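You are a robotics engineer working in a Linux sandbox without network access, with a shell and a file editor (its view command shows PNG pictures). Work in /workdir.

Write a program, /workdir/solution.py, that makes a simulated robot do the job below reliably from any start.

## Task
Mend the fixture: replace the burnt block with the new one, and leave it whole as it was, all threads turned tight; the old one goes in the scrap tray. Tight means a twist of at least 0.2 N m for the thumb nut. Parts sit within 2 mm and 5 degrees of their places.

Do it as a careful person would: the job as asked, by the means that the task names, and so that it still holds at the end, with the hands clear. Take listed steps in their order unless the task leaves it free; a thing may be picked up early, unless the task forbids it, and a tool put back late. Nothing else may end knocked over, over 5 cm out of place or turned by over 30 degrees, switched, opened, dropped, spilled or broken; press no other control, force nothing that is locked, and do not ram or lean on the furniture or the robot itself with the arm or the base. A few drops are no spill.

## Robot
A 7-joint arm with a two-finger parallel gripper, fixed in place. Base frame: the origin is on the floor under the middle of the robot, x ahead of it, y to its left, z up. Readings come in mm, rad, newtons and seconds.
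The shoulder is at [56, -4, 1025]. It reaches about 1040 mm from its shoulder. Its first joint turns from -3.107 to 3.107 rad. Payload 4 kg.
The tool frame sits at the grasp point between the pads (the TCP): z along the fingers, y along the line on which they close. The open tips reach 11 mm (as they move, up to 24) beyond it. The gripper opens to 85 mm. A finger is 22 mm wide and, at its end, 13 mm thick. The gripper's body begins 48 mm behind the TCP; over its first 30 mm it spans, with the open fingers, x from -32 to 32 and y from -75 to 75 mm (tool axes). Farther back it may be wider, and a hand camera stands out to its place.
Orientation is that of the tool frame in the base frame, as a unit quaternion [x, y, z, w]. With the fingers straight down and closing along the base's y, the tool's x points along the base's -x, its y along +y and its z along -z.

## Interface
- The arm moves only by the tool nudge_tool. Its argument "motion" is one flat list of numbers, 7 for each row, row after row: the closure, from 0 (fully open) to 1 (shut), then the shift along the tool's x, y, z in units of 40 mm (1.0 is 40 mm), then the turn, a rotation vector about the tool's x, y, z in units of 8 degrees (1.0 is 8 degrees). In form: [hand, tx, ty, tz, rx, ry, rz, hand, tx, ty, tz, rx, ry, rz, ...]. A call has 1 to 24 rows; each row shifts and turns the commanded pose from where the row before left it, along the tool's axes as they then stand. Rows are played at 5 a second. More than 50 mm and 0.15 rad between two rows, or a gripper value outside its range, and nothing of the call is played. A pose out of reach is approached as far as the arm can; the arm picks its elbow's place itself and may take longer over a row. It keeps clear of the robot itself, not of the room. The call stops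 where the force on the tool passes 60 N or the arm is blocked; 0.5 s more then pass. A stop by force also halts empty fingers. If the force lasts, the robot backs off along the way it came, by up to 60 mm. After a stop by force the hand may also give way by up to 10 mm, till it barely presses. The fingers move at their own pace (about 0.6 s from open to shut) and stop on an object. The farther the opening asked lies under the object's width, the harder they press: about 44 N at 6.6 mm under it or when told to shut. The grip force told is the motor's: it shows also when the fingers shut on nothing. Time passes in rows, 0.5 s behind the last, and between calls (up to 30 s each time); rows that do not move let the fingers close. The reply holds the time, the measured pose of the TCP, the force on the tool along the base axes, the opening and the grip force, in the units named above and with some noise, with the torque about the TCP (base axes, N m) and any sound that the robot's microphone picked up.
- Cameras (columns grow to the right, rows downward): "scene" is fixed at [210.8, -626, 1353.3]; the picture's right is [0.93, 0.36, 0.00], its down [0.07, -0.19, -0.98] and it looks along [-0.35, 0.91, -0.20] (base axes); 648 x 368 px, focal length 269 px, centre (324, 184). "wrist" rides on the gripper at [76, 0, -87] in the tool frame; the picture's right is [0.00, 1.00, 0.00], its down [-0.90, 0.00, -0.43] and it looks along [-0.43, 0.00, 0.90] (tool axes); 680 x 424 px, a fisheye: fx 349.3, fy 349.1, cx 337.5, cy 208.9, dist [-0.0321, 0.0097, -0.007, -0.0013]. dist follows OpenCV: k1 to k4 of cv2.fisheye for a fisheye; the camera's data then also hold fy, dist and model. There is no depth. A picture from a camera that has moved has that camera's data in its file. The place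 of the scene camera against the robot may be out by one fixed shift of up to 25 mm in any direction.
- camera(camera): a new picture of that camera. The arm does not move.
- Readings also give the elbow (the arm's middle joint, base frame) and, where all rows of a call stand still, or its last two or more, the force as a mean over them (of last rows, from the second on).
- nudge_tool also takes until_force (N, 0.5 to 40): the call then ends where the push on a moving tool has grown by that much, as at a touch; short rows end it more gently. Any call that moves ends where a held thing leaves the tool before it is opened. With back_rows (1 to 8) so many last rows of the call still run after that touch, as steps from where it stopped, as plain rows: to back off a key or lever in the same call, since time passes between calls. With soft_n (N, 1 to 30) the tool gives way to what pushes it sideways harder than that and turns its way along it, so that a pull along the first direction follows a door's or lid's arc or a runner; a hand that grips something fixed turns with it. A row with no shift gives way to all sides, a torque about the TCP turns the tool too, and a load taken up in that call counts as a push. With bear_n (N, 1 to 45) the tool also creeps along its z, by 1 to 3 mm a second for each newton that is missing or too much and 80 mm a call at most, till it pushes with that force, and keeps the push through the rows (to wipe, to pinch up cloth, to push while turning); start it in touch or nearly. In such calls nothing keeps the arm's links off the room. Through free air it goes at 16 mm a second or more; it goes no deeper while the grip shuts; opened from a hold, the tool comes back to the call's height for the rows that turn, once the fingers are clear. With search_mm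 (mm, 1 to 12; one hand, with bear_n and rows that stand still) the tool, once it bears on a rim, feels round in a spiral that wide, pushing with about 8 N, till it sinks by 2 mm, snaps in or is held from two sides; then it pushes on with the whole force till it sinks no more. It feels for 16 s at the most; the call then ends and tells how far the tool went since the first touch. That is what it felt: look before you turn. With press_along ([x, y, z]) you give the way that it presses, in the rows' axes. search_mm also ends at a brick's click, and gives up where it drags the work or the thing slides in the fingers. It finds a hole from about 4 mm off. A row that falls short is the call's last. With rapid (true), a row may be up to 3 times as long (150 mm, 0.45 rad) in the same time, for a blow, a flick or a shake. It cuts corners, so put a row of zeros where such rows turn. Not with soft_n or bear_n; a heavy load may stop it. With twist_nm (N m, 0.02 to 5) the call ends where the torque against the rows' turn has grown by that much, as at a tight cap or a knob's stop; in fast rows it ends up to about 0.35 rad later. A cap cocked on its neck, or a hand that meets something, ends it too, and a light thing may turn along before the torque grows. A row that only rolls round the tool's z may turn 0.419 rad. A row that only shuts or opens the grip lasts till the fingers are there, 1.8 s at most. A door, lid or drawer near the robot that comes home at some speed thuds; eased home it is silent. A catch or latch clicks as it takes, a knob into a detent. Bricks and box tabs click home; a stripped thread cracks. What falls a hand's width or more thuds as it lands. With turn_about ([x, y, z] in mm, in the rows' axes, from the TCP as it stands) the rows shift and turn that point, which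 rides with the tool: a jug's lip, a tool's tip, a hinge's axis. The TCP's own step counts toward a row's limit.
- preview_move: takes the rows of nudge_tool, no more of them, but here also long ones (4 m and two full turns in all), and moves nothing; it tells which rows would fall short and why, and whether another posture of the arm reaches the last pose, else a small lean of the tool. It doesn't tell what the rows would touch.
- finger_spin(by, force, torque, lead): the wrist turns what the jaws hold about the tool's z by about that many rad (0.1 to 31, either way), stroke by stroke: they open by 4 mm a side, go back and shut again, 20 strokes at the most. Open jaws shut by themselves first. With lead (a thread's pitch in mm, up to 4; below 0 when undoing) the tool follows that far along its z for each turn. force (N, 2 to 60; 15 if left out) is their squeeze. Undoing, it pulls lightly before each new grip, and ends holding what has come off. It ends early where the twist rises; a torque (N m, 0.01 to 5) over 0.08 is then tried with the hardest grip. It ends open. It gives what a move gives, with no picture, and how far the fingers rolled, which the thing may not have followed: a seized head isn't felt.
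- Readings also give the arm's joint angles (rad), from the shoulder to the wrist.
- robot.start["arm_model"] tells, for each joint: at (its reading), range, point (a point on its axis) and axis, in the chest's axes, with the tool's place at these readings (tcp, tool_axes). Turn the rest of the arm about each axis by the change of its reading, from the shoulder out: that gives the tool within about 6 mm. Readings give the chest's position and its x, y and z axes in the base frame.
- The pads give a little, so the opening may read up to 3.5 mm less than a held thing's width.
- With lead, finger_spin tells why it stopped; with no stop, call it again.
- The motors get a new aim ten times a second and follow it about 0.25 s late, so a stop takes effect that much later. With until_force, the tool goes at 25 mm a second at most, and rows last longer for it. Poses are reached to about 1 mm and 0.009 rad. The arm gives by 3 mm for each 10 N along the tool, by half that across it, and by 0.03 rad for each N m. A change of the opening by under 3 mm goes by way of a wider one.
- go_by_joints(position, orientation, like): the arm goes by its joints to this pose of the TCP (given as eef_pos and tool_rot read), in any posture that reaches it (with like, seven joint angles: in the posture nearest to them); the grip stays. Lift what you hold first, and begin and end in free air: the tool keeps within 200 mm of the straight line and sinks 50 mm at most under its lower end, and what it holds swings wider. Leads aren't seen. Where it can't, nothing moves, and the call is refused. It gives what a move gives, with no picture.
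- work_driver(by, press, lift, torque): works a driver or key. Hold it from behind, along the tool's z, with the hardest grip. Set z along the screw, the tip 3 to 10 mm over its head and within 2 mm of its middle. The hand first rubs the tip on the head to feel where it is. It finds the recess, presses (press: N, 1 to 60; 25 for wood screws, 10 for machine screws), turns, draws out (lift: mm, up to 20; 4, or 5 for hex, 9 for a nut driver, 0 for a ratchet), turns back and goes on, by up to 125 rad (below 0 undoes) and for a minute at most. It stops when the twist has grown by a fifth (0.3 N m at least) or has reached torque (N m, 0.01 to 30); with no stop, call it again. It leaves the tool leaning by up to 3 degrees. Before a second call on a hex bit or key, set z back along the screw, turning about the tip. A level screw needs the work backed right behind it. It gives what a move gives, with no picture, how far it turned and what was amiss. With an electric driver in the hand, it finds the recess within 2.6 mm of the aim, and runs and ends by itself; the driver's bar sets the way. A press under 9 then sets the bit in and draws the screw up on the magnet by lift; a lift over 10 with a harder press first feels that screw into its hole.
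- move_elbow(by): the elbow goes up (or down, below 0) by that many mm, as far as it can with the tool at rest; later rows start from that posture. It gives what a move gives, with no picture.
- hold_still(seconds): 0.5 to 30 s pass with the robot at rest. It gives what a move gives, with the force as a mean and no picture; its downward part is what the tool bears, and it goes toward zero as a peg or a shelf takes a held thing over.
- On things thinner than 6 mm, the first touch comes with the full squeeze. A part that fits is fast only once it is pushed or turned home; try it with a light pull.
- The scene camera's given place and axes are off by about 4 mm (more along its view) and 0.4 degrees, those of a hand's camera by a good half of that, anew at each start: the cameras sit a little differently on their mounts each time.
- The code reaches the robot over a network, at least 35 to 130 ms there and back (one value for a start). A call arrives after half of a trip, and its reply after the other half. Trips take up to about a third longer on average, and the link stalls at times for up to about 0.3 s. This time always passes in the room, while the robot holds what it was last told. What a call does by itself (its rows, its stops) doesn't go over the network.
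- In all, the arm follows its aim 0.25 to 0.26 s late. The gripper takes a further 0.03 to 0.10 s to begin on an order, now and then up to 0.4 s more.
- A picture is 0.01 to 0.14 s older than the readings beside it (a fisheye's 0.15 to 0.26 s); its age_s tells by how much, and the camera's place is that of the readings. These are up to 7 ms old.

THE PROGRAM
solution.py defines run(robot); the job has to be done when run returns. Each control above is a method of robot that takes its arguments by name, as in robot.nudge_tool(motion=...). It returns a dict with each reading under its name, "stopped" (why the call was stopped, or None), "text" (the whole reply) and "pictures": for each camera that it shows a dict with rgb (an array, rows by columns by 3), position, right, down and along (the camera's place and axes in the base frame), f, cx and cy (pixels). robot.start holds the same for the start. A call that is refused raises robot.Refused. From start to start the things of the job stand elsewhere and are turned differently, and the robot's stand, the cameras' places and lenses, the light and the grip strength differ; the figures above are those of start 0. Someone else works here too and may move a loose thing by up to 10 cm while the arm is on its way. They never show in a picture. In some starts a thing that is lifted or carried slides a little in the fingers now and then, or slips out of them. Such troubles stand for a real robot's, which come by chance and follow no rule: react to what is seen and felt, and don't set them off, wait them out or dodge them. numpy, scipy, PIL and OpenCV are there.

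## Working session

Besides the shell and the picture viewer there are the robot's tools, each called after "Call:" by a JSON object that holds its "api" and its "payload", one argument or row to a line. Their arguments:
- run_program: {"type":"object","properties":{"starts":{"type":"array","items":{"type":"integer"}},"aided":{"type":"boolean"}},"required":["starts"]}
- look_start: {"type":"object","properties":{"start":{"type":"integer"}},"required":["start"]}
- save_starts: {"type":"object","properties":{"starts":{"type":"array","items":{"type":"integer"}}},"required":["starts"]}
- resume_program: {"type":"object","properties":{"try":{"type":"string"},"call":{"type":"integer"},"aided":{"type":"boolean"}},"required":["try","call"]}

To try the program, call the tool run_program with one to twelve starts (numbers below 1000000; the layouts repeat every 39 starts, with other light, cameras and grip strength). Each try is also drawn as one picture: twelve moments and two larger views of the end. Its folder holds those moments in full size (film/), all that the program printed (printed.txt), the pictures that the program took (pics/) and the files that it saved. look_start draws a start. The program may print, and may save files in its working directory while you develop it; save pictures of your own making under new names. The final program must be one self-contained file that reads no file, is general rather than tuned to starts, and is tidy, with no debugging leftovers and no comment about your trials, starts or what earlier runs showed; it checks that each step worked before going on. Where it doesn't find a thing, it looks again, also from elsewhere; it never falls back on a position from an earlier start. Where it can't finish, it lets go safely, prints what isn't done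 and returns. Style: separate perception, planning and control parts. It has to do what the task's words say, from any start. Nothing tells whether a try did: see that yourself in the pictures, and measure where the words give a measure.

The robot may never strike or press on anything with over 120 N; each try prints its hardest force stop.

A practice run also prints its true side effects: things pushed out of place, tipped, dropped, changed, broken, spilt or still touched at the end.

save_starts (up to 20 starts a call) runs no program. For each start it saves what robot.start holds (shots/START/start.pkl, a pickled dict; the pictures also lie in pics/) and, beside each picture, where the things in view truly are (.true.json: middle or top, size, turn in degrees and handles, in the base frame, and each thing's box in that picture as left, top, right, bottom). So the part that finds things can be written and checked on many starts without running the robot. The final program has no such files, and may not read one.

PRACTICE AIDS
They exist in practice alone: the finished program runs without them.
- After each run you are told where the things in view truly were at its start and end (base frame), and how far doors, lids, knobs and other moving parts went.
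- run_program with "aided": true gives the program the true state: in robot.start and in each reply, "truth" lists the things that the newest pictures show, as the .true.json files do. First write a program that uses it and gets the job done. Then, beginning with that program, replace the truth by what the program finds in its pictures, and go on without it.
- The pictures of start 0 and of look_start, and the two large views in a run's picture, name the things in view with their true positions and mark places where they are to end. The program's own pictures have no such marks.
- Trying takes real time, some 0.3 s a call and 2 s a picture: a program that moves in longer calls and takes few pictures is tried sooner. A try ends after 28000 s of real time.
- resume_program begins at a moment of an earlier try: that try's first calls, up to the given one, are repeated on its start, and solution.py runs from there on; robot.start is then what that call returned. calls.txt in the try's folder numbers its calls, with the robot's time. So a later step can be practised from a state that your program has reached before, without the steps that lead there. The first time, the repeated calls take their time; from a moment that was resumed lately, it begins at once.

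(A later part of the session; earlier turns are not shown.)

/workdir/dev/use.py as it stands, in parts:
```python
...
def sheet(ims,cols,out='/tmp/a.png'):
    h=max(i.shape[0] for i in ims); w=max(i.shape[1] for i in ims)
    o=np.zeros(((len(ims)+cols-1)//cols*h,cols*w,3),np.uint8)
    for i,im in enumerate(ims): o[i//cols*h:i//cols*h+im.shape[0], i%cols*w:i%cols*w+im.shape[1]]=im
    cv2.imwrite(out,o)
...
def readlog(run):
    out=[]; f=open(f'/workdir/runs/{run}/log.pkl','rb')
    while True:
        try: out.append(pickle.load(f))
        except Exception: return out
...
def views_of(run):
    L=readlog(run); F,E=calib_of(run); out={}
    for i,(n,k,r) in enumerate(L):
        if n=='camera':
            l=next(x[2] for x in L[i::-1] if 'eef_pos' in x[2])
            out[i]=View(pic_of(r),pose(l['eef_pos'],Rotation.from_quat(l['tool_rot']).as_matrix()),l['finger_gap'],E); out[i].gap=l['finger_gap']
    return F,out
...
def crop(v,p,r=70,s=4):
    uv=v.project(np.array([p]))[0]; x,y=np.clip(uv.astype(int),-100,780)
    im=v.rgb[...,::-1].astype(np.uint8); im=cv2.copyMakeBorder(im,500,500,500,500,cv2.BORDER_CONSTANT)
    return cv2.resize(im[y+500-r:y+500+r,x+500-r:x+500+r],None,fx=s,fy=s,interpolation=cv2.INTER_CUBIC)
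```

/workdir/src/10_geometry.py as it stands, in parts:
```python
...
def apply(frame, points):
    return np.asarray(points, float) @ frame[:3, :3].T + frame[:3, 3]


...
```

```bash
cd /workdir && for s in 47 48 55 57 66 71; do echo "== $s"; awk '/DROP/{f=1} f' runs/020_start$s/notes.txt | grep -v "^\[[0-9]*\] \(turn\|KEYS\)" | cut -c1-200 | head -40; done
```

```text
== 47
[163] DROP clamp plate (-0.1,17.0,40.8 yaw -0.2 tilt 0.1 ends -0)
[181] lying [2.21 2.21 2.21 2.2  2.2  2.2 ] [(0.87, 162), (0.87, 162), (0.87, 162), (0.86, 18), (0.86, 18), (0.87, 162)] [0.88 0.83 0.89 0.9 ]
[181] examined clamp plate (0.3,17.0,40.9 yaw -0.2 tilt 0.1 ends 0) (-3.4,30.0,6.3 yaw 179.4 tilt 18.2 ends 0)
[181] pinches [(np.float64(-1.0), True), (np.float64(0.8), True), (np.float64(-0.4), False), (np.float64(-0.5), True), (np.float64(2.0), False), (np.float64(-0.5), True), (np.float64(1.4), False), (np
[181] pinch (-28.0,29.0,29.5 yaw -0.7 tilt 165.1 ends 15) 44.43
[197] pinched (-28.3,29.0,29.2 yaw -0.7 tilt 165.1 ends 15) 36.40 36.70 [1.2, 0.7, 0.2]
[197] lay out (23.3,45.0,37.3 yaw -176.1 tilt 162.0 ends 10) (0.3,49.8,12.9 yaw -0.0 tilt 5.5 ends 5)
[201] STOPPED stopped in row 2: the held thing left the tool; the commanded pose is now the measured one
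[202] MISHAP the part left the fingers t: 406.1 | eef_pos: [327.4, 617.3, 837.1] | tool_rot: [0.355, 0.921, 0.156, -0.032] | wrist_force: [0.8, -0.6, 0.1] | mean force: [-0.02, -0.01, 0.14] | moment: 
[220] lying [1.95 1.95 1.94 1.94 1.94 1.94] [(0.9, 0), (0.9, 0), (0.9, 0), (0.87, 180), (0.87, 180), (0.9, 0)] [0.75 0.82 0.79 0.85]
[220] examined clamp plate (1.7,50.2,27.4 yaw -0.0 tilt 5.2 ends 5) (6.0,61.4,7.1 yaw 171.6 tilt 0.1 ends -0)
[228] pick clamp plate (6.4,61.5,25.1 yaw -8.3 tilt 179.5 ends -0) 36.20 37.60
[234] grip clamp plate 0.89 [-0.15 -0.14 17.76] [ 0.04 -0.14 -0.21] [-0.02 -0.75 -0.03]
[235] hover (0.9,48.7,10.2 yaw -179.8 tilt 0.2 ends 0) [1.0, -0.3, -0.9]
[239] grip clamp plate 0.91 [-0.11  0.36 17.95] [0.05 0.5  0.19] [ 0.   -0.01 -0.07]
[239] lowered (1.4,49.2,7.4 yaw -179.8 tilt 0.4 ends 0) [0.3, 0.5, 0.7]
[243] spot clamp plate as expected 0.93 (1.5,49.1,7.0 yaw -179.7 tilt 0.0 ends 0)
[243] RECOVERED 0 458.60
[246] spot clamp plate as expected 0.93 (1.5,49.1,7.0 yaw -179.7 tilt 0.0 ends 0)
[254] pick clamp plate (0.7,49.0,25.2 yaw 0.4 tilt 179.9 ends -0) 36.20 38.90
[257] DROP clamp plate (1.7,6.2,38.8 yaw 179.8 tilt 0.4 ends -0)
[274] lying [2.23 2.23 2.23 2.23 2.22 2.22] [(0.86, 18), (0.87, 18), (0.87, 18), (0.87, 18), (0.87, 18), (0.87, 18)] [0.9  0.81 0.8  0.87]
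[274] examined clamp plate (1.4,4.8,39.6 yaw 179.8 tilt 0.4 ends -0) (1.1,29.8,6.3 yaw -0.5 tilt 18.4 ends -0)
[274] pinches [(np.float64(-2.7), True), (np.float64(2.7), False), (np.float64(5.1), False), (np.float64(-1.1), True), (np.float64(3.3), False), (np.float64(0.7), True), (np.float64(-0.5), False), (np
[274] pinch (34.3,28.4,28.5 yaw 179.4 tilt 154.5 ends 25) 44.37
[280] MISHAP the fingers met something beside the clamp plate t: 532.0 | eef_pos: [326.1, 595.4, 827.7] | tool_rot: [0.376, 0.9, 0.085, -0.203] | wrist_force: [-1.6, 0.4, -0.4] | moment: [-0.05, -0.05
[297] lying [2.18 2.18 2.17 2.17 2.16 2.15] [(0.86, 18), (0.86, 18), (0.86, 18), (0.86, 18), (0.86, 18), (0.86, 18)] [0.89 0.79 0.78 0.88]
[297] examined clamp plate (1.1,29.8,6.3 yaw -0.5 tilt 18.4 ends -0) (1.2,29.7,6.4 yaw -0.6 tilt 18.5 ends -0)
[297] pinches [(np.float64(-2.3), True), (np.float64(2.0), False), (np.float64(4.8), False), (np.float64(4.3), False), (np.float64(-2.3), True), (np.float64(0.8), True), (np.float64(0.8), False), (np.
[297] pinch (38.0,28.3,26.4 yaw 179.4 tilt 153.3 ends 27) 44.40
[299] MISHAP the fingers met something beside the clamp plate t: 588.2 | eef_pos: [330.5, 589.5, 835.4] | tool_rot: [0.376, 0.898, 0.089, -0.211] | wrist_force: [-0.2, 0.6, 1.0] | moment: [-0.02, -0.0
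[316] lying [2.18 2.18 2.18 2.17 2.17 2.17] [(0.88, 18), (0.88, 18), (0.88, 18), (0.88, 18), (0.89, 18), (0.88, 18)] [0.89 0.79 0.81 0.87]
[316] examined clamp plate (1.2,29.7,6.4 yaw -0.6 tilt 18.5 ends -0) (1.2,29.8,6.4 yaw -0.6 tilt 18.3 ends -0)
[316] pinches [(np.float64(-2.4), True), (np.float64(2.0), False), (np.float64(4.9), False), (np.float64(4.1), False), (np.float64(-2.0), True), (np.float64(1.1), True), (np.float64(0.8), False), (np.
[316] pinch (38.1,28.3,26.4 yaw 179.4 tilt 153.3 ends 27) 44.40
[318] MISHAP the fingers met something beside the clamp plate t: 644.9 | eef_pos: [332.8, 588.0, 834.5] | tool_rot: [0.375, 0.898, 0.089, -0.213] | wrist_force: [0.5, -1.4, 1.2] | moment: [-0.01, 0.02
[335] lying [2.18 2.18 2.18 2.17 2.17 2.17] [(0.9, 18), (0.9, 18), (0.89, 18), (0.9, 18), (0.89, 18), (0.89, 18)] [0.89 0.77 0.79 0.89]
[335] examined clamp plate (1.2,29.8,6.4 yaw -0.6 tilt 18.3 ends -0) (1.3,29.9,6.5 yaw -0.6 tilt 18.3 ends -0)
[335] pinches [(np.float64(-2.5), True), (np.float64(2.1), False), (np.float64(4.6), False), (np.float64(3.7), False), (np.float64(-1.6), True), (np.float64(0.8), True), (np.float64(1.1), False), (np.
[335] pinch (38.1,28.4,26.5 yaw 179.4 tilt 153.3 ends 27) 44.39
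== 48
[157] DROP clamp plate (0.4,12.6,40.8 yaw 0.1 tilt 0.5 ends -0)
[173] lying [2.15 2.15 2.13 2.13 2.13 2.13] [(0.94, 0), (0.94, 0), (0.94, 0), (0.94, 0), (0.94, 1), (0.94, 0)] [0.82 0.85 0.82 0.79]
[173] examined clamp plate (0.2,12.9,40.8 yaw 0.1 tilt 0.2 ends -0) (-0.3,34.9,7.3 yaw -1.9 tilt 0.5 ends 0)
[178] MISHAP the fingers met something beside the clamp plate t: 335.7 | eef_pos: [302.4, 486.8, 830.8] | tool_rot: [0.917, -0.399, -0.001, 0.002] | wrist_force: [1.8, 0.2, 4.7] | moment: [-0.09, 0.09
[195] lying [2.15 2.12 2.12 2.12 2.12 2.12] [(0.89, 1), (0.84, 179), (0.84, 179), (0.84, 179), (0.89, 1), (0.84, 179)] [0.86 0.8  0.81 0.82]
[195] examined clamp plate (-0.3,34.9,7.3 yaw -1.9 tilt 0.5 ends 0) (-0.3,35.0,7.5 yaw -1.9 tilt 0.7 ends 0)
[199] MISHAP the fingers met something beside the clamp plate t: 367.8 | eef_pos: [301.5, 486.3, 831.4] | tool_rot: [0.395, 0.919, -0.005, 0.001] | wrist_force: [-0.3, -1.0, 3.8] | moment: [-0.1, 0.04
[215] lying [2.16 2.15 2.14 2.14 2.14 2.14] [(0.89, 1), (0.89, 1), (0.89, 1), (0.89, 1), (0.89, 1), (0.84, 179)] [0.82 0.81 0.8  0.86]
[215] examined clamp plate (-0.3,35.0,7.5 yaw -1.9 tilt 0.7 ends 0) (-0.2,35.0,7.5 yaw -1.9 tilt 0.8 ends 0)
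[220] MISHAP the fingers met something beside the clamp plate t: 399.4 | eef_pos: [302.7, 486.2, 831.6] | tool_rot: [0.916, -0.401, -0.001, 0.002] | wrist_force: [1.4, -0.2, 4.1] | moment: [-0.08, 0.0
[236] lying [2.16 2.16 2.14 2.14 2.14 2.14] [(0.91, 1), (0.91, 1), (0.86, 179), (0.86, 179), (0.86, 179), (0.86, 179)] [0.86 0.79 0.83 0.82]
[236] examined clamp plate (-0.2,35.0,7.5 yaw -1.9 tilt 0.8 ends 0) (-0.3,35.0,7.3 yaw -1.9 tilt 0.5 ends 0)
[240] MISHAP the fingers met something beside the clamp plate t: 429.8 | eef_pos: [301.2, 487.2, 831.4] | tool_rot: [0.398, 0.917, -0.002, -0.001] | wrist_force: [-0.4, 0.6, 3.9] | moment: [-0.08, 0.0
[258] lying [2.15 2.15 2.15 2.15 2.14 2.14] [(0.9, 1), (0.84, 179), (0.84, 179), (0.84, 179), (0.9, 1), (0.84, 179)] [0.83 0.81 0.8  0.88]
[258] examined clamp plate (-0.3,35.0,7.3 yaw -1.9 tilt 0.5 ends 0) (-0.3,34.9,7.2 yaw -1.9 tilt 0.6 ends 0)
[262] MISHAP the fingers met something beside the clamp plate t: 462.7 | eef_pos: [301.4, 486.6, 831.6] | tool_rot: [0.916, -0.401, -0.002, 0.004] | wrist_force: [-1.2, -0.5, 3.8] | moment: [-0.09, 0.
[278] lying [2.16 2.15 2.15 2.13 2.13 2.13] [(0.9, 1), (0.9, 1), (0.9, 1), (0.85, 179), (0.9, 1), (0.9, 1)] [0.86 0.8  0.82 0.82]
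[278] examined clamp plate (-0.3,34.9,7.2 yaw -1.9 tilt 0.6 ends 0) (-0.4,34.8,7.3 yaw -1.9 tilt 0.5 ends 0)
[282] MISHAP the fingers met something beside the clamp plate t: 492.8 | eef_pos: [301.9, 487.1, 831.6] | tool_rot: [0.396, 0.918, -0.005, 0.002] | wrist_force: [-1.3, -2.0, 2.5] | moment: [-0.11, 0.0
[297] lying [2.16 2.16 2.15 2.14 2.14 2.14] [(0.9, 1), (0.9, 1), (0.9, 0), (0.9, 1), (0.9, 1), (0.85, 179)] [0.83 0.82 0.79 0.86]
[297] examined clamp plate (-0.4,34.8,7.3 yaw -1.9 tilt 0.5 ends 0) (-0.3,35.0,7.4 yaw -1.9 tilt 0.6 ends 0)
[301] MISHAP the fingers met something beside the clamp plate t: 522.9 | eef_pos: [301.9, 487.1, 831.5] | tool_rot: [0.917, -0.399, -0.003, 0.002] | wrist_force: [-1.0, -0.5, 4.0] | moment: [-0.09, 0.
[316] lying [2.15 2.14 2.13 2.13 2.12 2.12] [(0.89, 1), (0.89, 1), (0.89, 1), (0.83, 179), (0.83, 179), (0.83, 179)] [0.85 0.8  0.81 0.82]
[316] examined clamp plate (-0.3,35.0,7.4 yaw -1.9 tilt 0.6 ends 0) (-0.4,35.0,7.5 yaw -1.9 tilt 0.6 ends 0)
[320] MISHAP the fingers met something beside the clamp plate t: 552.1 | eef_pos: [302.0, 486.4, 831.5] | tool_rot: [0.399, 0.917, -0.003, -0.001] | wrist_force: [0.0, -0.8, 3.3] | moment: [-0.11, 0.0
[322] GAVE UP the clamp plate could not be put in its place
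== 55
[165] DROP clamp plate (-1.2,28.7,41.1 yaw -0.0 tilt 0.3 ends -0)
[181] lying [0.99 0.99 0.99 0.98 0.96 0.95] [(0.57, 103), (0.68, 72), (0.65, 108), (0.68, 72), (0.65, 108), (0.69, 72)] [0.79 0.79 0.91 0.77]
[181] examined clamp plate (-1.1,28.1,40.8 yaw -0.0 tilt 0.2 ends -0) (-1.4,7.8,17.7 yaw -1.9 tilt 72.4 ends 0)
[181] pinches [(np.float64(11.9), False), (np.float64(10.0), False), (np.float64(12.4), False), (np.float64(11.8), False), (np.float64(12.7), False), (np.float64(10.3), False), (np.float64(11.4), Fals
[181] pinch (-1.0,17.2,46.3 yaw -1.9 tilt 180.0 ends -0) 39.78
[196] pinched (-1.4,17.0,48.0 yaw -1.9 tilt 179.5 ends -1) 7.90 36.10 [-1.1, -0.1, 4.3]
[196] lay out (-0.6,37.5,52.1 yaw 0.2 tilt 155.0 ends -0) (0.0,46.5,23.8 yaw -0.0 tilt 65.0 ends 0)
[201] laid (-0.5,48.2,24.1 yaw -0.1 tilt 64.7 ends 0) [-0.9, -0.8, -0.1]
[203] MISHAP the clamp plate had to be laid out first t: 391.5 | eef_pos: [221.5, 548.9, 872.8] | tool_rot: [0.902, -0.373, 0.084, -0.202] | wrist_force: [-0.4, 0.3, 0.5] | moment: [0.01, 0.02, 0.0] |
[218] lying [2.45 2.45 2.45 2.45 2.45 2.45] [(0.8, 17), (0.8, 17), (0.8, 17), (0.8, 17), (0.8, 17), (0.79, 17)] [0.96 0.89 0.84 0.91]
[218] examined clamp plate (-0.5,48.2,24.1 yaw -0.1 tilt 64.7 ends 0) (-0.0,29.5,6.8 yaw -0.0 tilt 16.6 ends 0)
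[218] pinches [(np.float64(0.1), True), (np.float64(-3.1), True), (np.float64(1.0), False), (np.float64(0.4), True), (np.float64(-0.8), True), (np.float64(-3.1), True), (np.float64(-3.1), True), (np.f
[218] pinch (-35.4,27.8,28.1 yaw -0.9 tilt 159.0 ends 21) 44.64
[220] MISHAP the fingers met something beside the clamp plate t: 445.2 | eef_pos: [196.5, 582.9, 836.2] | tool_rot: [0.907, -0.38, 0.173, 0.054] | wrist_force: [0.1, -0.5, 1.2] | moment: [-0.05, 0.03,
[236] lying [2.49 2.48 2.48 2.47 2.47 2.47] [(0.84, 17), (0.84, 17), (0.84, 17), (0.88, 163), (0.88, 163), (0.88, 163)] [0.96 0.93 0.89 0.93]
[236] examined clamp plate (-0.0,29.5,6.8 yaw -0.0 tilt 16.6 ends 0) (0.0,29.4,6.6 yaw -0.0 tilt 16.6 ends 0)
[236] pinches [(np.float64(-3.0), True), (np.float64(0.5), False), (np.float64(-0.8), True), (np.float64(-0.4), False), (np.float64(-0.7), True), (np.float64(-1.1), True), (np.float64(2.0), False), (n
[236] pinch (33.7,28.3,27.6 yaw -180.0 tilt 151.3 ends 29) 44.52
[245] MISHAP the fingers met something beside the clamp plate t: 504.7 | eef_pos: [255.3, 526.2, 823.7] | tool_rot: [0.37, 0.895, 0.092, -0.23] | wrist_force: [-1.6, 0.9, 0.7] | moment: [-0.04, 0.06, 
[261] lying [2.5  2.5  2.49 2.49 2.49 2.48] [(0.83, 17), (0.83, 17), (0.83, 17), (0.83, 17), (0.83, 17), (0.88, 163)] [0.93 0.88 0.94 0.96]
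[261] examined clamp plate (0.0,29.4,6.6 yaw -0.0 tilt 16.6 ends 0) (0.1,29.5,6.7 yaw 0.0 tilt 16.7 ends 0)
[261] pinches [(np.float64(-3.0), True), (np.float64(0.8), True), (np.float64(0.7), False), (np.float64(0.6), True), (np.float64(-0.7), True), (np.float64(-1.3), True), (np.float64(2.9), False), (np.f
[261] pinch (33.6,28.3,27.9 yaw -179.5 tilt 151.3 ends 29) 44.57
[267] MISHAP the fingers met something beside the clamp plate t: 563.6 | eef_pos: [255.9, 524.2, 827.6] | tool_rot: [0.372, 0.894, 0.1, -0.227] | wrist_force: [-0.8, 0.2, 0.4] | moment: [0.01, 0.01, -
[283] lying [2.5 2.5 2.5 2.5 2.5 2.5] [(0.83, 17), (0.83, 17), (0.83, 17), (0.83, 17), (0.83, 17), (0.83, 17)] [0.93 0.83 0.9  0.96]
[283] examined clamp plate (0.1,29.5,6.7 yaw 0.0 tilt 16.7 ends 0) (0.1,29.5,6.8 yaw -0.0 tilt 16.9 ends 0)
[283] pinches [(np.float64(-3.0), True), (np.float64(0.7), False), (np.float64(0.5), False), (np.float64(0.5), True), (np.float64(-0.7), True), (np.float64(0.4), True), (np.float64(-2.5), True), (np.f
[283] pinch (34.5,28.4,27.6 yaw -180.0 tilt 151.5 ends 29) 44.51
[288] MISHAP the fingers met something beside the clamp plate t: 621.8 | eef_pos: [255.7, 525.3, 825.5] | tool_rot: [0.373, 0.894, 0.095, -0.229] | wrist_force: [-1.2, 0.0, 0.8] | moment: [0.0, 0.0, -
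[305] lying [2.51 2.51 2.5  2.5  2.5  2.49] [(0.84, 17), (0.84, 17), (0.85, 17), (0.85, 17), (0.85, 17), (0.86, 163)] [0.93 0.89 0.93 0.95]
[305] examined clamp plate (0.1,29.5,6.8 yaw -0.0 tilt 16.9 ends 0) (0.1,29.5,6.7 yaw -0.0 tilt 16.6 ends 0)
[305] pinches [(np.float64(-2.9), True), (np.float64(0.3), True), (np.float64(0.6), False), (np.float64(0.5), True), (np.float64(-0.9), True), (np.float64(2.7), False), (np.float64(-1.4), True), (np.f
[305] pinch (-34.8,28.2,27.6 yaw -0.4 tilt 160.2 ends 20) 44.57
[307] MISHAP the fingers met something beside the clamp plate t: 674.8 | eef_pos: [198.8, 584.1, 835.6] | tool_rot: [0.909, -0.38, 0.161, 0.059] | wrist_force: [-0.2, -0.3, 1.3] | moment: [-0.01, 0.03
[323] lying [2.49 2.49 2.48 2.48 2.48 2.48] [(0.8, 17), (0.81, 17), (0.8, 17), (0.86, 163), (0.86, 163), (0.86, 163)] [0.96 0.94 0.89 0.93]
[323] examined clamp plate (0.1,29.5,6.7 yaw -0.0 tilt 16.6 ends 0) (0.1,29.5,6.8 yaw -0.1 tilt 17.2 ends 0)
[323] pinches [(np.float64(-2.9), True), (np.float64(0.6), True), (np.float64(0.5), False), (np.float64(0.6), True), (np.float64(-0.5), True), (np.float64(0.5), True), (np.float64(4.3), False), (np.fl
[323] pinch (33.5,28.3,27.9 yaw 0.2 tilt 163.5 ends -16) 44.54
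[335] pinched (33.5,27.5,27.9 yaw -0.1 tilt 163.5 ends -17) 36.80 43.10 [-1.8, 0.9, 3.1]
[335] lay out (-31.4,46.3,38.7 yaw 175.5 tilt 162.0 ends -10) (-0.4,49.9,14.3 yaw 180.0 tilt 6.7 ends 6)
== 57
[154] DROP clamp plate (-0.1,18.0,39.8 yaw 0.1 tilt 0.2 ends -0)
[171] lying [1.33 1.32 1.32 1.32 1.32 1.31] [(0.9, 117), (0.81, 118), (0.9, 117), (0.9, 117), (0.73, 118), (0.71, 118)] [0.98 0.87 0.92 0.52]
[171] examined clamp plate (-0.3,17.9,39.8 yaw 0.1 tilt 0.1 ends 0) (-0.2,7.4,16.9 yaw -179.9 tilt 62.6 ends 0)
[171] pinches [(np.float64(14.1), False), (np.float64(12.6), False), (np.float64(12.4), False), (np.float64(15.6), False), (np.float64(16.5), False), (np.float64(16.1), False), (np.float64(12.7), Fals
[171] pinch (-0.2,19.7,44.3 yaw -179.9 tilt 180.0 ends 0) 51.15
[194] pinched (-0.0,22.2,51.3 yaw -179.9 tilt 179.7 ends 0) 7.80 37.00 [2.0, -1.3, 13.2]
[194] lay out (0.1,38.7,55.7 yaw -179.9 tilt 155.0 ends -0) (0.0,46.5,23.5 yaw 180.0 tilt 65.0 ends -0)
[199] laid (-1.2,46.7,25.9 yaw 179.9 tilt 65.0 ends -0) [-0.1, -0.7, 0.3]
[201] MISHAP the clamp plate had to be laid out first t: 372.1 | eef_pos: [223.1, 477.8, 878.8] | tool_rot: [0.373, 0.902, 0.201, 0.083] | wrist_force: [-1.0, -0.4, 0.8] | moment: [-0.02, 0.01, 0.04] 
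[218] lying [2.25 2.24 2.24 2.24 2.23 2.23] [(0.9, 180), (0.9, 180), (0.9, 180), (0.9, 180), (0.93, 0), (0.9, 180)] [0.78 0.84 0.82 0.92]
[218] examined clamp plate (-1.2,46.7,25.9 yaw 179.9 tilt 65.0 ends -0) (-1.0,45.8,7.5 yaw 0.0 tilt 0.2 ends -0)
[218] RECOVERED 0 389.90
[221] spot clamp plate as expected 0.91 (-1.0,45.6,7.5 yaw -0.0 tilt 0.2 ends -0)
[224] pick clamp plate (-1.6,45.6,25.9 yaw -0.1 tilt 179.9 ends -0) 36.20 42.10
[227] DROP clamp plate (-1.1,8.1,42.2 yaw -0.1 tilt 0.2 ends -0)
[243] lying [2.39 2.37 2.35 2.34 2.34 2.34] [(0.89, 179), (0.89, 179), (0.89, 179), (0.91, 1), (0.92, 1), (0.89, 179)] [0.87 0.85 0.9  0.91]
[243] examined clamp plate (-0.6,8.3,41.7 yaw -0.1 tilt 0.1 ends -0) (-3.3,39.3,7.7 yaw 176.2 tilt 0.5 ends -0)
[250] MISHAP the fingers met something beside the clamp plate t: 438.6 | eef_pos: [233.5, 492.4, 826.1] | tool_rot: [0.41, 0.912, 0.0, 0.001] | wrist_force: [0.3, 0.2, 1.0] | moment: [0.01, 0.0, -0.02
[264] lying [2.37 2.37 2.37 2.37 2.37 2.36] [(0.93, 180), (0.93, 180), (0.93, 180), (0.93, 180), (0.93, 180), (0.93, 180)] [0.89 0.87 0.89 0.92]
[264] examined clamp plate (-3.3,39.3,7.7 yaw 176.2 tilt 0.5 ends -0) (-3.3,39.3,7.3 yaw -3.7 tilt 0.1 ends -0)
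[268] MISHAP the fingers met something beside the clamp plate t: 465.2 | eef_pos: [234.3, 492.5, 826.0] | tool_rot: [0.911, -0.413, 0.0, 0.001] | wrist_force: [0.7, -0.1, -0.2] | moment: [-0.05, 0.0, 
[283] lying [2.34 2.34 2.34 2.34 2.34 2.34] [(0.95, 180), (0.95, 180), (0.95, 180), (0.95, 180), (0.95, 180), (0.95, 180)] [0.92 0.89 0.89 0.89]
[283] examined clamp plate (-3.3,39.3,7.3 yaw -3.7 tilt 0.1 ends -0) (-3.3,39.5,7.5 yaw -3.7 tilt 0.0 ends -0)
[293] MISHAP the fingers met something beside the clamp plate t: 498.3 | eef_pos: [234.4, 491.8, 825.8] | tool_rot: [0.412, 0.911, -0.004, -0.002] | wrist_force: [0.5, -0.1, 0.1] | moment: [-0.03, 0.0
[308] lying [2.37 2.37 2.36 2.36 2.36 2.36] [(0.95, 180), (0.95, 180), (0.95, 180), (0.95, 180), (0.95, 180), (0.95, 180)] [0.89 0.89 0.89 0.94]
[308] examined clamp plate (-3.3,39.5,7.5 yaw -3.7 tilt 0.0 ends -0) (-3.2,39.3,7.2 yaw 176.3 tilt 0.1 ends -0)
[312] MISHAP the fingers met something beside the clamp plate t: 526.1 | eef_pos: [233.2, 491.9, 826.3] | tool_rot: [0.912, -0.41, 0.0, -0.001] | wrist_force: [0.7, 0.5, 0.2] | moment: [-0.05, -0.02, 
[326] lying [2.35 2.35 2.35 2.34 2.34 2.34] [(0.95, 180), (0.95, 180), (0.96, 0), (0.95, 180), (0.95, 180), (0.95, 180)] [0.92 0.84 0.87 0.84]
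[326] examined clamp plate (-3.2,39.3,7.2 yaw 176.3 tilt 0.1 ends -0) (-3.4,39.3,7.7 yaw -3.7 tilt 0.2 ends -0)
[332] MISHAP the fingers met something beside the clamp plate t: 555.0 | eef_pos: [232.9, 491.9, 826.2] | tool_rot: [0.413, 0.911, -0.001, 0.0] | wrist_force: [-0.1, 0.8, 0.9] | moment: [-0.03, 0.02, 
[346] lying [2.36 2.36 2.36 2.35 2.35 2.35] [(0.94, 180), (0.94, 180), (0.94, 180), (0.95, 0), (0.94, 180), (0.94, 180)] [0.85 0.88 0.85 0.93]
[346] examined clamp plate (-3.4,39.3,7.7 yaw -3.7 tilt 0.2 ends -0) (-3.3,39.2,7.4 yaw -3.7 tilt 0.0 ends 0)
[350] MISHAP the fingers met something beside the clamp plate t: 580.9 | eef_pos: [233.7, 492.5, 826.1] | tool_rot: [0.91, -0.414, 0.0, 0.001] | wrist_force: [0.1, -0.5, 0.7] | moment: [-0.04, 0.03, 0
[367] lying [2.36 2.36 2.35 2.35 2.35 2.35] [(0.95, 180), (0.95, 180), (0.95, 180), (0.95, 180), (0.95, 180), (0.95, 180)] [0.93 0.88 0.9  0.88]
[367] examined clamp plate (-3.3,39.2,7.4 yaw -3.7 tilt 0.0 ends 0) (-3.4,39.2,7.6 yaw -3.7 tilt 0.4 ends -0)
[373] MISHAP the fingers met something beside the clamp plate t: 611.4 | eef_pos: [234.2, 491.7, 826.1] | tool_rot: [0.413, 0.911, 0.0, 0.0] | wrist_force: [0.4, 0.3, 0.9] | moment: [-0.04, 0.02, 0.01
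[388] lying [2.35 2.34 2.34 2.34 2.33 2.33] [(0.95, 0), (0.95, 0), (0.94, 180), (0.94, 180), (0.94, 180), (0.94, 180)] [0.84 0.88 0.85 0.93]
[388] examined clamp plate (-3.4,39.2,7.6 yaw -3.7 tilt 0.4 ends -0) (-3.4,39.3,7.6 yaw -3.7 tilt 0.1 ends -0)
[392] MISHAP the fingers met something beside the clamp plate t: 638.4 | eef_pos: [233.1, 492.3, 826.0] | tool_rot: [0.912, -0.411, 0.002, 0.002] | wrist_force: [0.2, -0.1, 0.6] | moment: [-0.02, 0.05
[394] GAVE UP the clamp plate could not be put in its place
== 66
[151] DROP clamp plate (-0.2,22.1,39.2 yaw 0.0 tilt 0.4 ends -0)
[168] lying [2.38 2.38 2.38 2.38 2.38 2.38] [(0.94, 2), (0.94, 2), (0.94, 2), (0.94, 2), (0.94, 2), (0.94, 2)] [0.88 0.87 0.81 0.96]
[168] examined clamp plate (0.3,22.2,40.5 yaw 0.0 tilt 0.4 ends -0) (-0.6,27.5,7.1 yaw 1.5 tilt 2.3 ends 0)
[172] MISHAP the fingers met something beside the clamp plate t: 344.1 | eef_pos: [227.2, 552.6, 832.0] | tool_rot: [0.929, -0.37, -0.001, 0.002] | wrist_force: [-0.7, -1.0, 2.6] | moment: [-0.1, 0.07
[187] lying [2.37 2.37 2.35 2.35 2.35 2.35] [(0.93, 2), (0.93, 2), (0.89, 178), (0.89, 178), (0.89, 178), (0.89, 178)] [0.96 0.81 0.85 0.86]
[187] examined clamp plate (-0.6,27.5,7.1 yaw 1.5 tilt 2.3 ends 0) (-0.7,27.7,7.1 yaw 1.3 tilt 2.3 ends 0)
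[191] MISHAP the fingers met something beside the clamp plate t: 373.0 | eef_pos: [227.8, 552.5, 831.7] | tool_rot: [0.373, 0.928, -0.002, -0.003] | wrist_force: [-0.6, -1.7, 2.1] | moment: [-0.06, 0.
[207] lying [2.38 2.37 2.37 2.36 2.35 2.35] [(0.92, 2), (0.92, 2), (0.92, 2), (0.92, 2), (0.92, 2), (0.92, 2)] [0.84 0.86 0.81 0.97]
[207] examined clamp plate (-0.7,27.7,7.1 yaw 1.3 tilt 2.3 ends 0) (-0.7,27.7,6.9 yaw 1.2 tilt 2.1 ends 0)
[210] MISHAP the fingers met something beside the clamp plate t: 402.6 | eef_pos: [228.8, 553.7, 831.6] | tool_rot: [0.927, -0.375, -0.001, 0.003] | wrist_force: [-1.1, -2.8, 3.8] | moment: [-0.12, 0.
[226] lying [2.36 2.35 2.34 2.34 2.34 2.34] [(0.94, 2), (0.94, 2), (0.9, 178), (0.9, 178), (0.94, 2), (0.94, 2)] [0.96 0.82 0.87 0.85]
[226] examined clamp plate (-0.7,27.7,6.9 yaw 1.2 tilt 2.1 ends 0) (-0.5,27.8,7.1 yaw -178.8 tilt 2.2 ends -0)
[230] MISHAP the fingers met something beside the clamp plate t: 432.5 | eef_pos: [227.6, 553.9, 831.7] | tool_rot: [0.375, 0.927, -0.001, 0.002] | wrist_force: [-0.2, -0.4, 2.5] | moment: [-0.08, 0.0
[245] lying [2.37 2.37 2.36 2.36 2.35 2.35] [(0.93, 2), (0.93, 2), (0.93, 2), (0.93, 2), (0.93, 2), (0.93, 2)] [0.86 0.85 0.81 0.97]
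[245] examined clamp plate (-0.5,27.8,7.1 yaw -178.8 tilt 2.2 ends -0) (-0.6,27.9,7.2 yaw 1.2 tilt 2.2 ends 0)
[249] MISHAP the fingers met something beside the clamp plate t: 461.6 | eef_pos: [226.4, 553.7, 832.1] | tool_rot: [0.928, -0.372, -0.003, 0.001] | wrist_force: [0.3, -0.3, 3.7] | moment: [-0.01, 0.0
[263] lying [2.37 2.37 2.35 2.35 2.35 2.35] [(0.92, 2), (0.92, 2), (0.89, 178), (0.92, 2), (0.89, 178), (0.89, 178)] [0.97 0.81 0.85 0.85]
[263] examined clamp plate (-0.6,27.9,7.2 yaw 1.2 tilt 2.2 ends 0) (-0.6,27.8,7.2 yaw 1.2 tilt 2.3 ends 0)
[267] MISHAP the fingers met something beside the clamp plate t: 489.1 | eef_pos: [227.5, 553.3, 831.9] | tool_rot: [0.374, 0.928, -0.002, 0.0] | wrist_force: [1.1, -0.7, 3.2] | moment: [-0.08, 0.04, 
[283] lying [2.37 2.37 2.36 2.35 2.35 2.35] [(0.93, 2), (0.93, 2), (0.93, 2), (0.93, 2), (0.93, 2), (0.9, 178)] [0.85 0.86 0.81 0.97]
[283] examined clamp plate (-0.6,27.8,7.2 yaw 1.2 tilt 2.3 ends 0) (-0.6,27.8,6.9 yaw 1.2 tilt 2.2 ends 0)
[287] MISHAP the fingers met something beside the clamp plate t: 520.1 | eef_pos: [227.7, 553.3, 831.9] | tool_rot: [0.927, -0.376, -0.001, 0.0] | wrist_force: [-0.1, -1.3, 3.0] | moment: [-0.07, 0.04
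[303] lying [2.37 2.37 2.35 2.35 2.34 2.34] [(0.92, 2), (0.92, 2), (0.92, 2), (0.92, 2), (0.88, 178), (0.88, 178)] [0.97 0.81 0.84 0.84]
[303] examined clamp plate (-0.6,27.8,6.9 yaw 1.2 tilt 2.2 ends 0) (-0.6,27.8,7.2 yaw 1.3 tilt 2.2 ends 0)
[307] MISHAP the fingers met something beside the clamp plate t: 550.6 | eef_pos: [227.4, 552.8, 832.2] | tool_rot: [0.372, 0.928, -0.001, 0.001] | wrist_force: [-0.8, -0.9, 4.2] | moment: [-0.07, 0.0
[309] GAVE UP the clamp plate could not be put in its place
== 71
[173] DROP clamp plate (-1.0,23.7,41.4 yaw 0.1 tilt 0.2 ends -0)
[190] lying [2.41 2.41 2.41 2.4  2.4  2.4 ] [(0.94, 157), (0.94, 157), (0.94, 157), (0.94, 157), (0.94, 157), (0.94, 157)] [0.97 0.88 0.91 0.97]
[190] examined clamp plate (-0.9,24.3,41.3 yaw 0.1 tilt 0.2 ends -0) (-1.5,21.9,14.5 yaw -178.2 tilt 23.2 ends 0)
[190] pinches [(np.float64(-6.3), True), (np.float64(-5.6), True), (np.float64(-5.7), True), (np.float64(-5.1), True), (np.float64(-5.9), True), (np.float64(-5.4), True), (np.float64(-5.4), True), (np
[190] pinch (0.8,31.6,38.2 yaw -0.7 tilt 157.1 ends -6) 44.14
[201] pinched (1.0,31.3,38.7 yaw -0.6 tilt 156.8 ends -6) 36.00 41.10 [-0.3, 0.3, 1.6]
[201] lay out (0.2,49.4,40.3 yaw 0.1 tilt 180.0 ends 0) (0.4,49.9,14.3 yaw -180.0 tilt 6.7 ends -7)
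[207] laid (0.2,50.6,13.8 yaw 180.0 tilt 6.6 ends -7) [0.2, 0.1, 0.2]
[209] MISHAP the clamp plate had to be laid out first t: 400.5 | eef_pos: [172.4, 638.4, 864.3] | tool_rot: [0.924, -0.383, -0.001, -0.002] | wrist_force: [-0.4, -0.2, -0.1] | moment: [0.02, 0.0, 0.0]
[225] lying [2.23 2.21 2.21 2.21 2.2  2.19] [(0.96, 0), (0.95, 180), (0.95, 180), (0.96, 180), (0.96, 0), (0.96, 0)] [0.94 0.79 0.84 0.79]
[225] examined clamp plate (0.2,50.6,13.8 yaw 180.0 tilt 6.6 ends -7) (1.4,50.6,7.4 yaw 179.8 tilt 0.1 ends 0)
[225] RECOVERED 0 416.20
[228] spot clamp plate as expected 0.94 (1.6,50.6,7.1 yaw 179.8 tilt 0.2 ends 0)
[237] pick clamp plate (1.5,52.0,25.2 yaw 180.0 tilt 179.9 ends 0) 36.10 41.50
[240] DROP clamp plate (-2.1,19.3,42.1 yaw 180.0 tilt 0.3 ends -0)
[258] lying [2.49 2.49 2.49 2.49 2.48 2.48] [(0.93, 180), (0.94, 180), (0.93, 180), (0.93, 180), (0.93, 180), (0.94, 180)] [0.97 0.88 0.87 0.96]
[258] examined clamp plate (-1.9,19.2,41.9 yaw 180.0 tilt 0.1 ends -0) (-3.2,32.6,7.2 yaw -179.6 tilt 0.0 ends -0)
[262] MISHAP the fingers met something beside the clamp plate t: 471.5 | eef_pos: [157.2, 630.3, 831.7] | tool_rot: [0.924, -0.383, -0.003, 0.0] | wrist_force: [-0.7, -0.9, 2.6] | moment: [-0.11, 0.03
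[278] lying [2.44 2.44 2.44 2.44 2.44 2.43] [(0.94, 179), (0.94, 179), (0.94, 179), (0.94, 179), (0.94, 179), (0.94, 179)] [0.98 0.87 0.87 0.95]
[278] examined clamp plate (-3.2,32.6,7.2 yaw -179.6 tilt 0.0 ends -0) (-3.3,32.7,7.3 yaw -179.6 tilt 0.5 ends 0)
[281] MISHAP the fingers met something beside the clamp plate t: 499.3 | eef_pos: [156.3, 628.8, 831.5] | tool_rot: [0.379, 0.926, -0.005, -0.004] | wrist_force: [0.1, -2.0, 3.5] | moment: [-0.12, 0.0
[296] lying [2.45 2.45 2.45 2.45 2.45 2.45] [(0.96, 180), (0.96, 180), (0.96, 180), (0.96, 180), (0.95, 180), (0.95, 180)] [0.94 0.88 0.87 0.98]
[296] examined clamp plate (-3.3,32.7,7.3 yaw -179.6 tilt 0.5 ends 0) (-3.2,32.6,7.1 yaw -179.6 tilt 0.3 ends 0)
[304] MISHAP the fingers met something beside the clamp plate t: 532.1 | eef_pos: [158.5, 630.5, 830.3] | tool_rot: [0.926, -0.378, 0.001, 0.002] | wrist_force: [1.2, -0.8, 5.1] | moment: [-0.15, 0.11
[321] lying [2.43 2.43 2.43 2.43 2.43 2.42] [(0.94, 180), (0.94, 180), (0.94, 180), (0.94, 180), (0.94, 180), (0.94, 179)] [0.97 0.87 0.87 0.94]
[321] examined clamp plate (-3.2,32.6,7.1 yaw -179.6 tilt 0.3 ends 0) (-3.2,32.6,7.3 yaw -179.6 tilt 0.4 ends -0)
[325] MISHAP the fingers met something beside the clamp plate t: 562.3 | eef_pos: [156.7, 630.4, 831.8] | tool_rot: [0.38, 0.925, -0.002, -0.004] | wrist_force: [-0.5, 0.6, 3.6] | moment: [-0.04, 0.09
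[343] lying [2.45 2.45 2.45 2.45 2.45 2.44] [(0.95, 179), (0.95, 179), (0.95, 179), (0.95, 179), (0.95, 179), (0.95, 179)] [0.94 0.87 0.87 0.98]
[343] examined clamp plate (-3.2,32.6,7.3 yaw -179.6 tilt 0.4 ends -0) (-3.2,32.6,7.3 yaw -179.6 tilt 0.6 ends 0)
[347] MISHAP the fingers met something beside the clamp plate t: 593.6 | eef_pos: [156.5, 630.0, 831.6] | tool_rot: [0.925, -0.379, -0.003, 0.003] | wrist_force: [-1.0, -1.3, 2.5] | moment: [-0.1, 0.0
[361] lying [2.47 2.47 2.47 2.47 2.47 2.47] [(0.95, 180), (0.95, 180), (0.95, 180), (0.95, 180), (0.95, 180), (0.95, 180)] [0.97 0.88 0.87 0.97]
[361] examined clamp plate (-3.2,32.6,7.3 yaw -179.6 tilt 0.6 ends 0) (-3.3,32.8,7.2 yaw -179.6 tilt 0.1 ends -0)
[366] MISHAP the fingers met something beside the clamp plate t: 622.7 | eef_pos: [155.8, 629.3, 831.8] | tool_rot: [0.38, 0.925, -0.001, -0.005] | wrist_force: [-0.3, -0.5, 2.8] | moment: [-0.12, 0.0
[382] lying [2.45 2.45 2.45 2.45 2.45 2.44] [(0.94, 179), (0.94, 179), (0.94, 179), (0.94, 179), (0.94, 179), (0.94, 179)] [0.95 0.87 0.86 0.97]
[382] examined clamp plate (-3.3,32.8,7.2 yaw -179.6 tilt 0.1 ends -0) (-3.1,32.5,7.4 yaw -179.6 tilt 0.7 ends 0)
[387] MISHAP the fingers met something beside the clamp plate t: 652.6 | eef_pos: [157.8, 628.7, 831.7] | tool_rot: [0.925, -0.38, 0.0, 0.0] | wrist_force: [0.6, -1.6, 3.9] | moment: [-0.15, 0.11, 0.0
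[403] lying [2.46 2.46 2.46 2.46 2.46 2.45] [(0.94, 179), (0.94, 179), (0.94, 179), (0.94, 179), (0.94, 179), (0.94, 179)] [0.98 0.87 0.87 0.95]
[403] examined clamp plate (-3.1,32.5,7.4 yaw -179.6 tilt 0.7 ends 0) (-3.2,32.6,7.1 yaw -179.6 tilt 0.6 ends -0)
[407] MISHAP the fingers met something beside the clamp plate t: 681.4 | eef_pos: [159.4, 628.7, 831.8] | tool_rot: [0.379, 0.925, 0.0, 0.001] | wrist_force: [-0.7, -1.1, 2.6] | moment: [-0.04, 0.09, 
[409] GAVE UP the clamp plate could not be put in its place
```

```bash
cd /workdir && for s in 47 55; do echo "== $s"; awk '/DROP/{f=1} f' runs/020_start$s/notes.txt | grep -v "^\[[0-9]*\] \(turn\|KEYS\|lying\|pinches\)" | cut -c1-150 | tail -n 22; done
cat > /tmp/t.py <<'E'
exec(open('/workdir/dev/use.py').read())
L=readlog('020_start47')
for i in range(196,204):
    n,k,r=L[i]
    print(i,n,len(k.get('motion',[]))//7,{a:b for a,b in k.items() if a!='motion'},r.get('eef_pos'),r.get('finger_gap'),r.get('grip_force'),r.get('wrist_force'),r.get('moment'),r.get('stopped'))
F,V=views_of('020_start47')
ks=[k for k in V if 258<k<275]
sheet([crop(V[k],apply(F,(0,25,8)),130,2) for k in ks],2)
E
python3 /tmp/t.py
```

```text
== 47
[297] examined clamp plate (1.1,29.8,6.3 yaw -0.5 tilt 18.4 ends -0) (1.2,29.7,6.4 yaw -0.6 tilt 18.5 ends -0)
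[297] pinch (38.0,28.3,26.4 yaw 179.4 tilt 153.3 ends 27) 44.40
[299] MISHAP the fingers met something beside the clamp plate t: 588.2 | eef_pos: [330.5, 589.5, 835.4] | tool_rot: [0.376, 0.898, 0.089, -0.211] | wr
[316] examined clamp plate (1.2,29.7,6.4 yaw -0.6 tilt 18.5 ends -0) (1.2,29.8,6.4 yaw -0.6 tilt 18.3 ends -0)
[316] pinch (38.1,28.3,26.4 yaw 179.4 tilt 153.3 ends 27) 44.40
[318] MISHAP the fingers met something beside the clamp plate t: 644.9 | eef_pos: [332.8, 588.0, 834.5] | tool_rot: [0.375, 0.898, 0.089, -0.213] | wr
[335] examined clamp plate (1.2,29.8,6.4 yaw -0.6 tilt 18.3 ends -0) (1.3,29.9,6.5 yaw -0.6 tilt 18.3 ends -0)
[335] pinch (38.1,28.4,26.5 yaw 179.4 tilt 153.3 ends 27) 44.39
[337] MISHAP the fingers met something beside the clamp plate t: 701.7 | eef_pos: [331.9, 590.1, 835.3] | tool_rot: [0.377, 0.897, 0.088, -0.214] | wr
[353] examined clamp plate (1.3,29.9,6.5 yaw -0.6 tilt 18.3 ends -0) (1.2,29.7,5.9 yaw -0.6 tilt 17.9 ends -0)
[353] pinch (37.8,28.3,26.6 yaw 179.4 tilt 153.7 ends 26) 44.43
[355] MISHAP the fingers met something beside the clamp plate t: 757.3 | eef_pos: [329.9, 589.0, 835.2] | tool_rot: [0.374, 0.899, 0.087, -0.208] | wr
[371] examined clamp plate (1.2,29.7,5.9 yaw -0.6 tilt 17.9 ends -0) (1.2,29.9,6.3 yaw -0.5 tilt 18.2 ends -0)
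[371] pinch (38.0,28.4,26.7 yaw 179.5 tilt 153.4 ends 27) 44.41
[373] MISHAP the fingers met something beside the clamp plate t: 813.3 | eef_pos: [329.9, 590.5, 835.3] | tool_rot: [0.373, 0.898, 0.087, -0.215] | wr
[390] examined clamp plate (1.2,29.9,6.3 yaw -0.5 tilt 18.2 ends -0) (1.3,29.8,6.1 yaw -0.6 tilt 18.2 ends -0)
[390] pinch (37.9,28.3,26.8 yaw 179.4 tilt 153.7 ends 26) 44.40
[392] MISHAP the fingers met something beside the clamp plate t: 869.8 | eef_pos: [331.8, 589.4, 835.2] | tool_rot: [0.378, 0.897, 0.089, -0.211] | wr
[410] examined clamp plate (1.3,29.8,6.1 yaw -0.6 tilt 18.2 ends -0) (1.3,29.7,6.5 yaw -0.5 tilt 18.3 ends -0)
[410] pinch (38.2,28.3,26.5 yaw 179.4 tilt 153.3 ends 27) 44.39
[412] MISHAP the fingers met something beside the clamp plate t: 927.5 | eef_pos: [331.9, 588.9, 835.1] | tool_rot: [0.376, 0.897, 0.088, -0.215] | wr
[415] GAVE UP the clamp plate could not be put in its place
== 55
[359] examined clamp plate (-0.4,48.2,8.1 yaw -179.8 tilt 6.0 ends 6) (-1.0,50.0,7.3 yaw -1.4 tilt 0.2 ends 0)
[359] RECOVERED 0 773.90
[362] spot clamp plate as expected 0.94 (-1.1,50.0,7.1 yaw -1.4 tilt 0.2 ends 0)
[367] pick clamp plate (-1.1,50.0,25.2 yaw -1.2 tilt 179.7 ends -0) 36.10 42.10
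[370] DROP clamp plate (-1.4,11.7,41.1 yaw 0.1 tilt 0.1 ends 0)
[387] examined clamp plate (-1.1,11.7,40.6 yaw -0.0 tilt 0.1 ends -0) (-0.9,33.8,7.4 yaw -3.8 tilt 0.2 ends 0)
[392] MISHAP the fingers met something beside the clamp plate t: 823.3 | eef_pos: [231.2, 557.3, 831.6] | tool_rot: [0.413, 0.911, -0.003, 0.0] | wris
[406] examined clamp plate (-0.9,33.8,7.4 yaw -3.8 tilt 0.2 ends 0) (-1.0,33.7,7.5 yaw -3.8 tilt 0.3 ends 0)
[409] MISHAP the fingers met something beside the clamp plate t: 849.4 | eef_pos: [231.1, 557.9, 831.5] | tool_rot: [0.909, -0.416, -0.001, 0.002] | w
[424] examined clamp plate (-1.0,33.7,7.5 yaw -3.8 tilt 0.3 ends 0) (-1.1,33.7,7.6 yaw -3.8 tilt 0.4 ends 0)
[430] MISHAP the fingers met something beside the clamp plate t: 879.1 | eef_pos: [230.9, 557.8, 831.3] | tool_rot: [0.417, 0.909, -0.004, -0.002] | w
[446] examined clamp plate (-1.1,33.7,7.6 yaw -3.8 tilt 0.4 ends 0) (-1.1,33.8,7.2 yaw -3.8 tilt 0.4 ends 0)
[449] MISHAP the fingers met something beside the clamp plate t: 907.1 | eef_pos: [229.4, 557.7, 831.7] | tool_rot: [0.91, -0.415, 0.0, 0.005] | wrist
[464] examined clamp plate (-1.1,33.8,7.2 yaw -3.8 tilt 0.4 ends 0) (-1.0,33.8,7.4 yaw -3.8 tilt 0.3 ends 0)
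[469] MISHAP the fingers met something beside the clamp plate t: 936.1 | eef_pos: [230.2, 557.5, 831.8] | tool_rot: [0.415, 0.91, -0.002, -0.001] | wr
[484] examined clamp plate (-1.0,33.8,7.4 yaw -3.8 tilt 0.3 ends 0) (-1.1,33.7,7.5 yaw -3.8 tilt 0.5 ends 0)
[488] MISHAP the fingers met something beside the clamp plate t: 963.4 | eef_pos: [230.5, 557.8, 831.6] | tool_rot: [0.91, -0.414, -0.001, 0.002] | wr
[503] examined clamp plate (-1.1,33.7,7.5 yaw -3.8 tilt 0.5 ends 0) (-1.0,33.9,7.5 yaw -3.8 tilt 0.5 ends 0)
[506] MISHAP the fingers met something beside the clamp plate t: 989.5 | eef_pos: [231.4, 557.9, 831.5] | tool_rot: [0.412, 0.911, -0.002, 0.001] | wr
[521] examined clamp plate (-1.0,33.9,7.5 yaw -3.8 tilt 0.5 ends 0) (-1.0,33.7,7.4 yaw -3.8 tilt 0.3 ends 0)
[526] MISHAP the fingers met something beside the clamp plate t: 1018.7 | eef_pos: [230.1, 558.2, 832.0] | tool_rot: [0.91, -0.415, -0.002, 0.001] | w
[528] GAVE UP the clamp plate could not be put in its place
196 nudge_tool 1 {} [278.5, 643.0, 814.4] 36.4 22.0 [0.7, 0.1, -0.3] [0.02, 0.01, 0.03] None
197 nudge_tool 1 {} [278.5, 643.1, 814.5] 36.4 36.7 [1.2, 0.7, 0.2] [-0.03, -0.02, 0.02] None
198 nudge_tool 4 {'until_force': 20} [276.6, 642.8, 824.2] 36.4 37.2 [-0.5, 0.5, -1.6] [0.02, 0.05, 0.0] None
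199 nudge_tool 4 {} [277.3, 642.3, 876.0] 36.4 37.1 [-0.1, -0.1, -0.6] [-0.02, 0.01, 0.01] None
200 nudge_tool 13 {} [325.5, 618.2, 874.4] 36.4 37.1 [0.2, 0.4, -0.2] [0.0, -0.06, -0.04] None
201 nudge_tool 2 {} [327.5, 617.3, 837.0] 26.2 0.0 [0.5, 0.0, -0.8] [0.02, 0.01, 0.01] stopped in row 2: the held thing left the tool; the commanded pose is now the measured one
202 nudge_tool 1 {} [327.4, 617.3, 837.1] 34.7 0.1 [0.8, -0.6, 0.1] [0.0, 0.02, 0.03] None
203 hold_still 0 {'seconds': 0.5} [327.4, 617.3, 837.1] 34.7 0.0 [-0.6, -0.1, -0.3] [0.04, 0.02, -0.02] None
```

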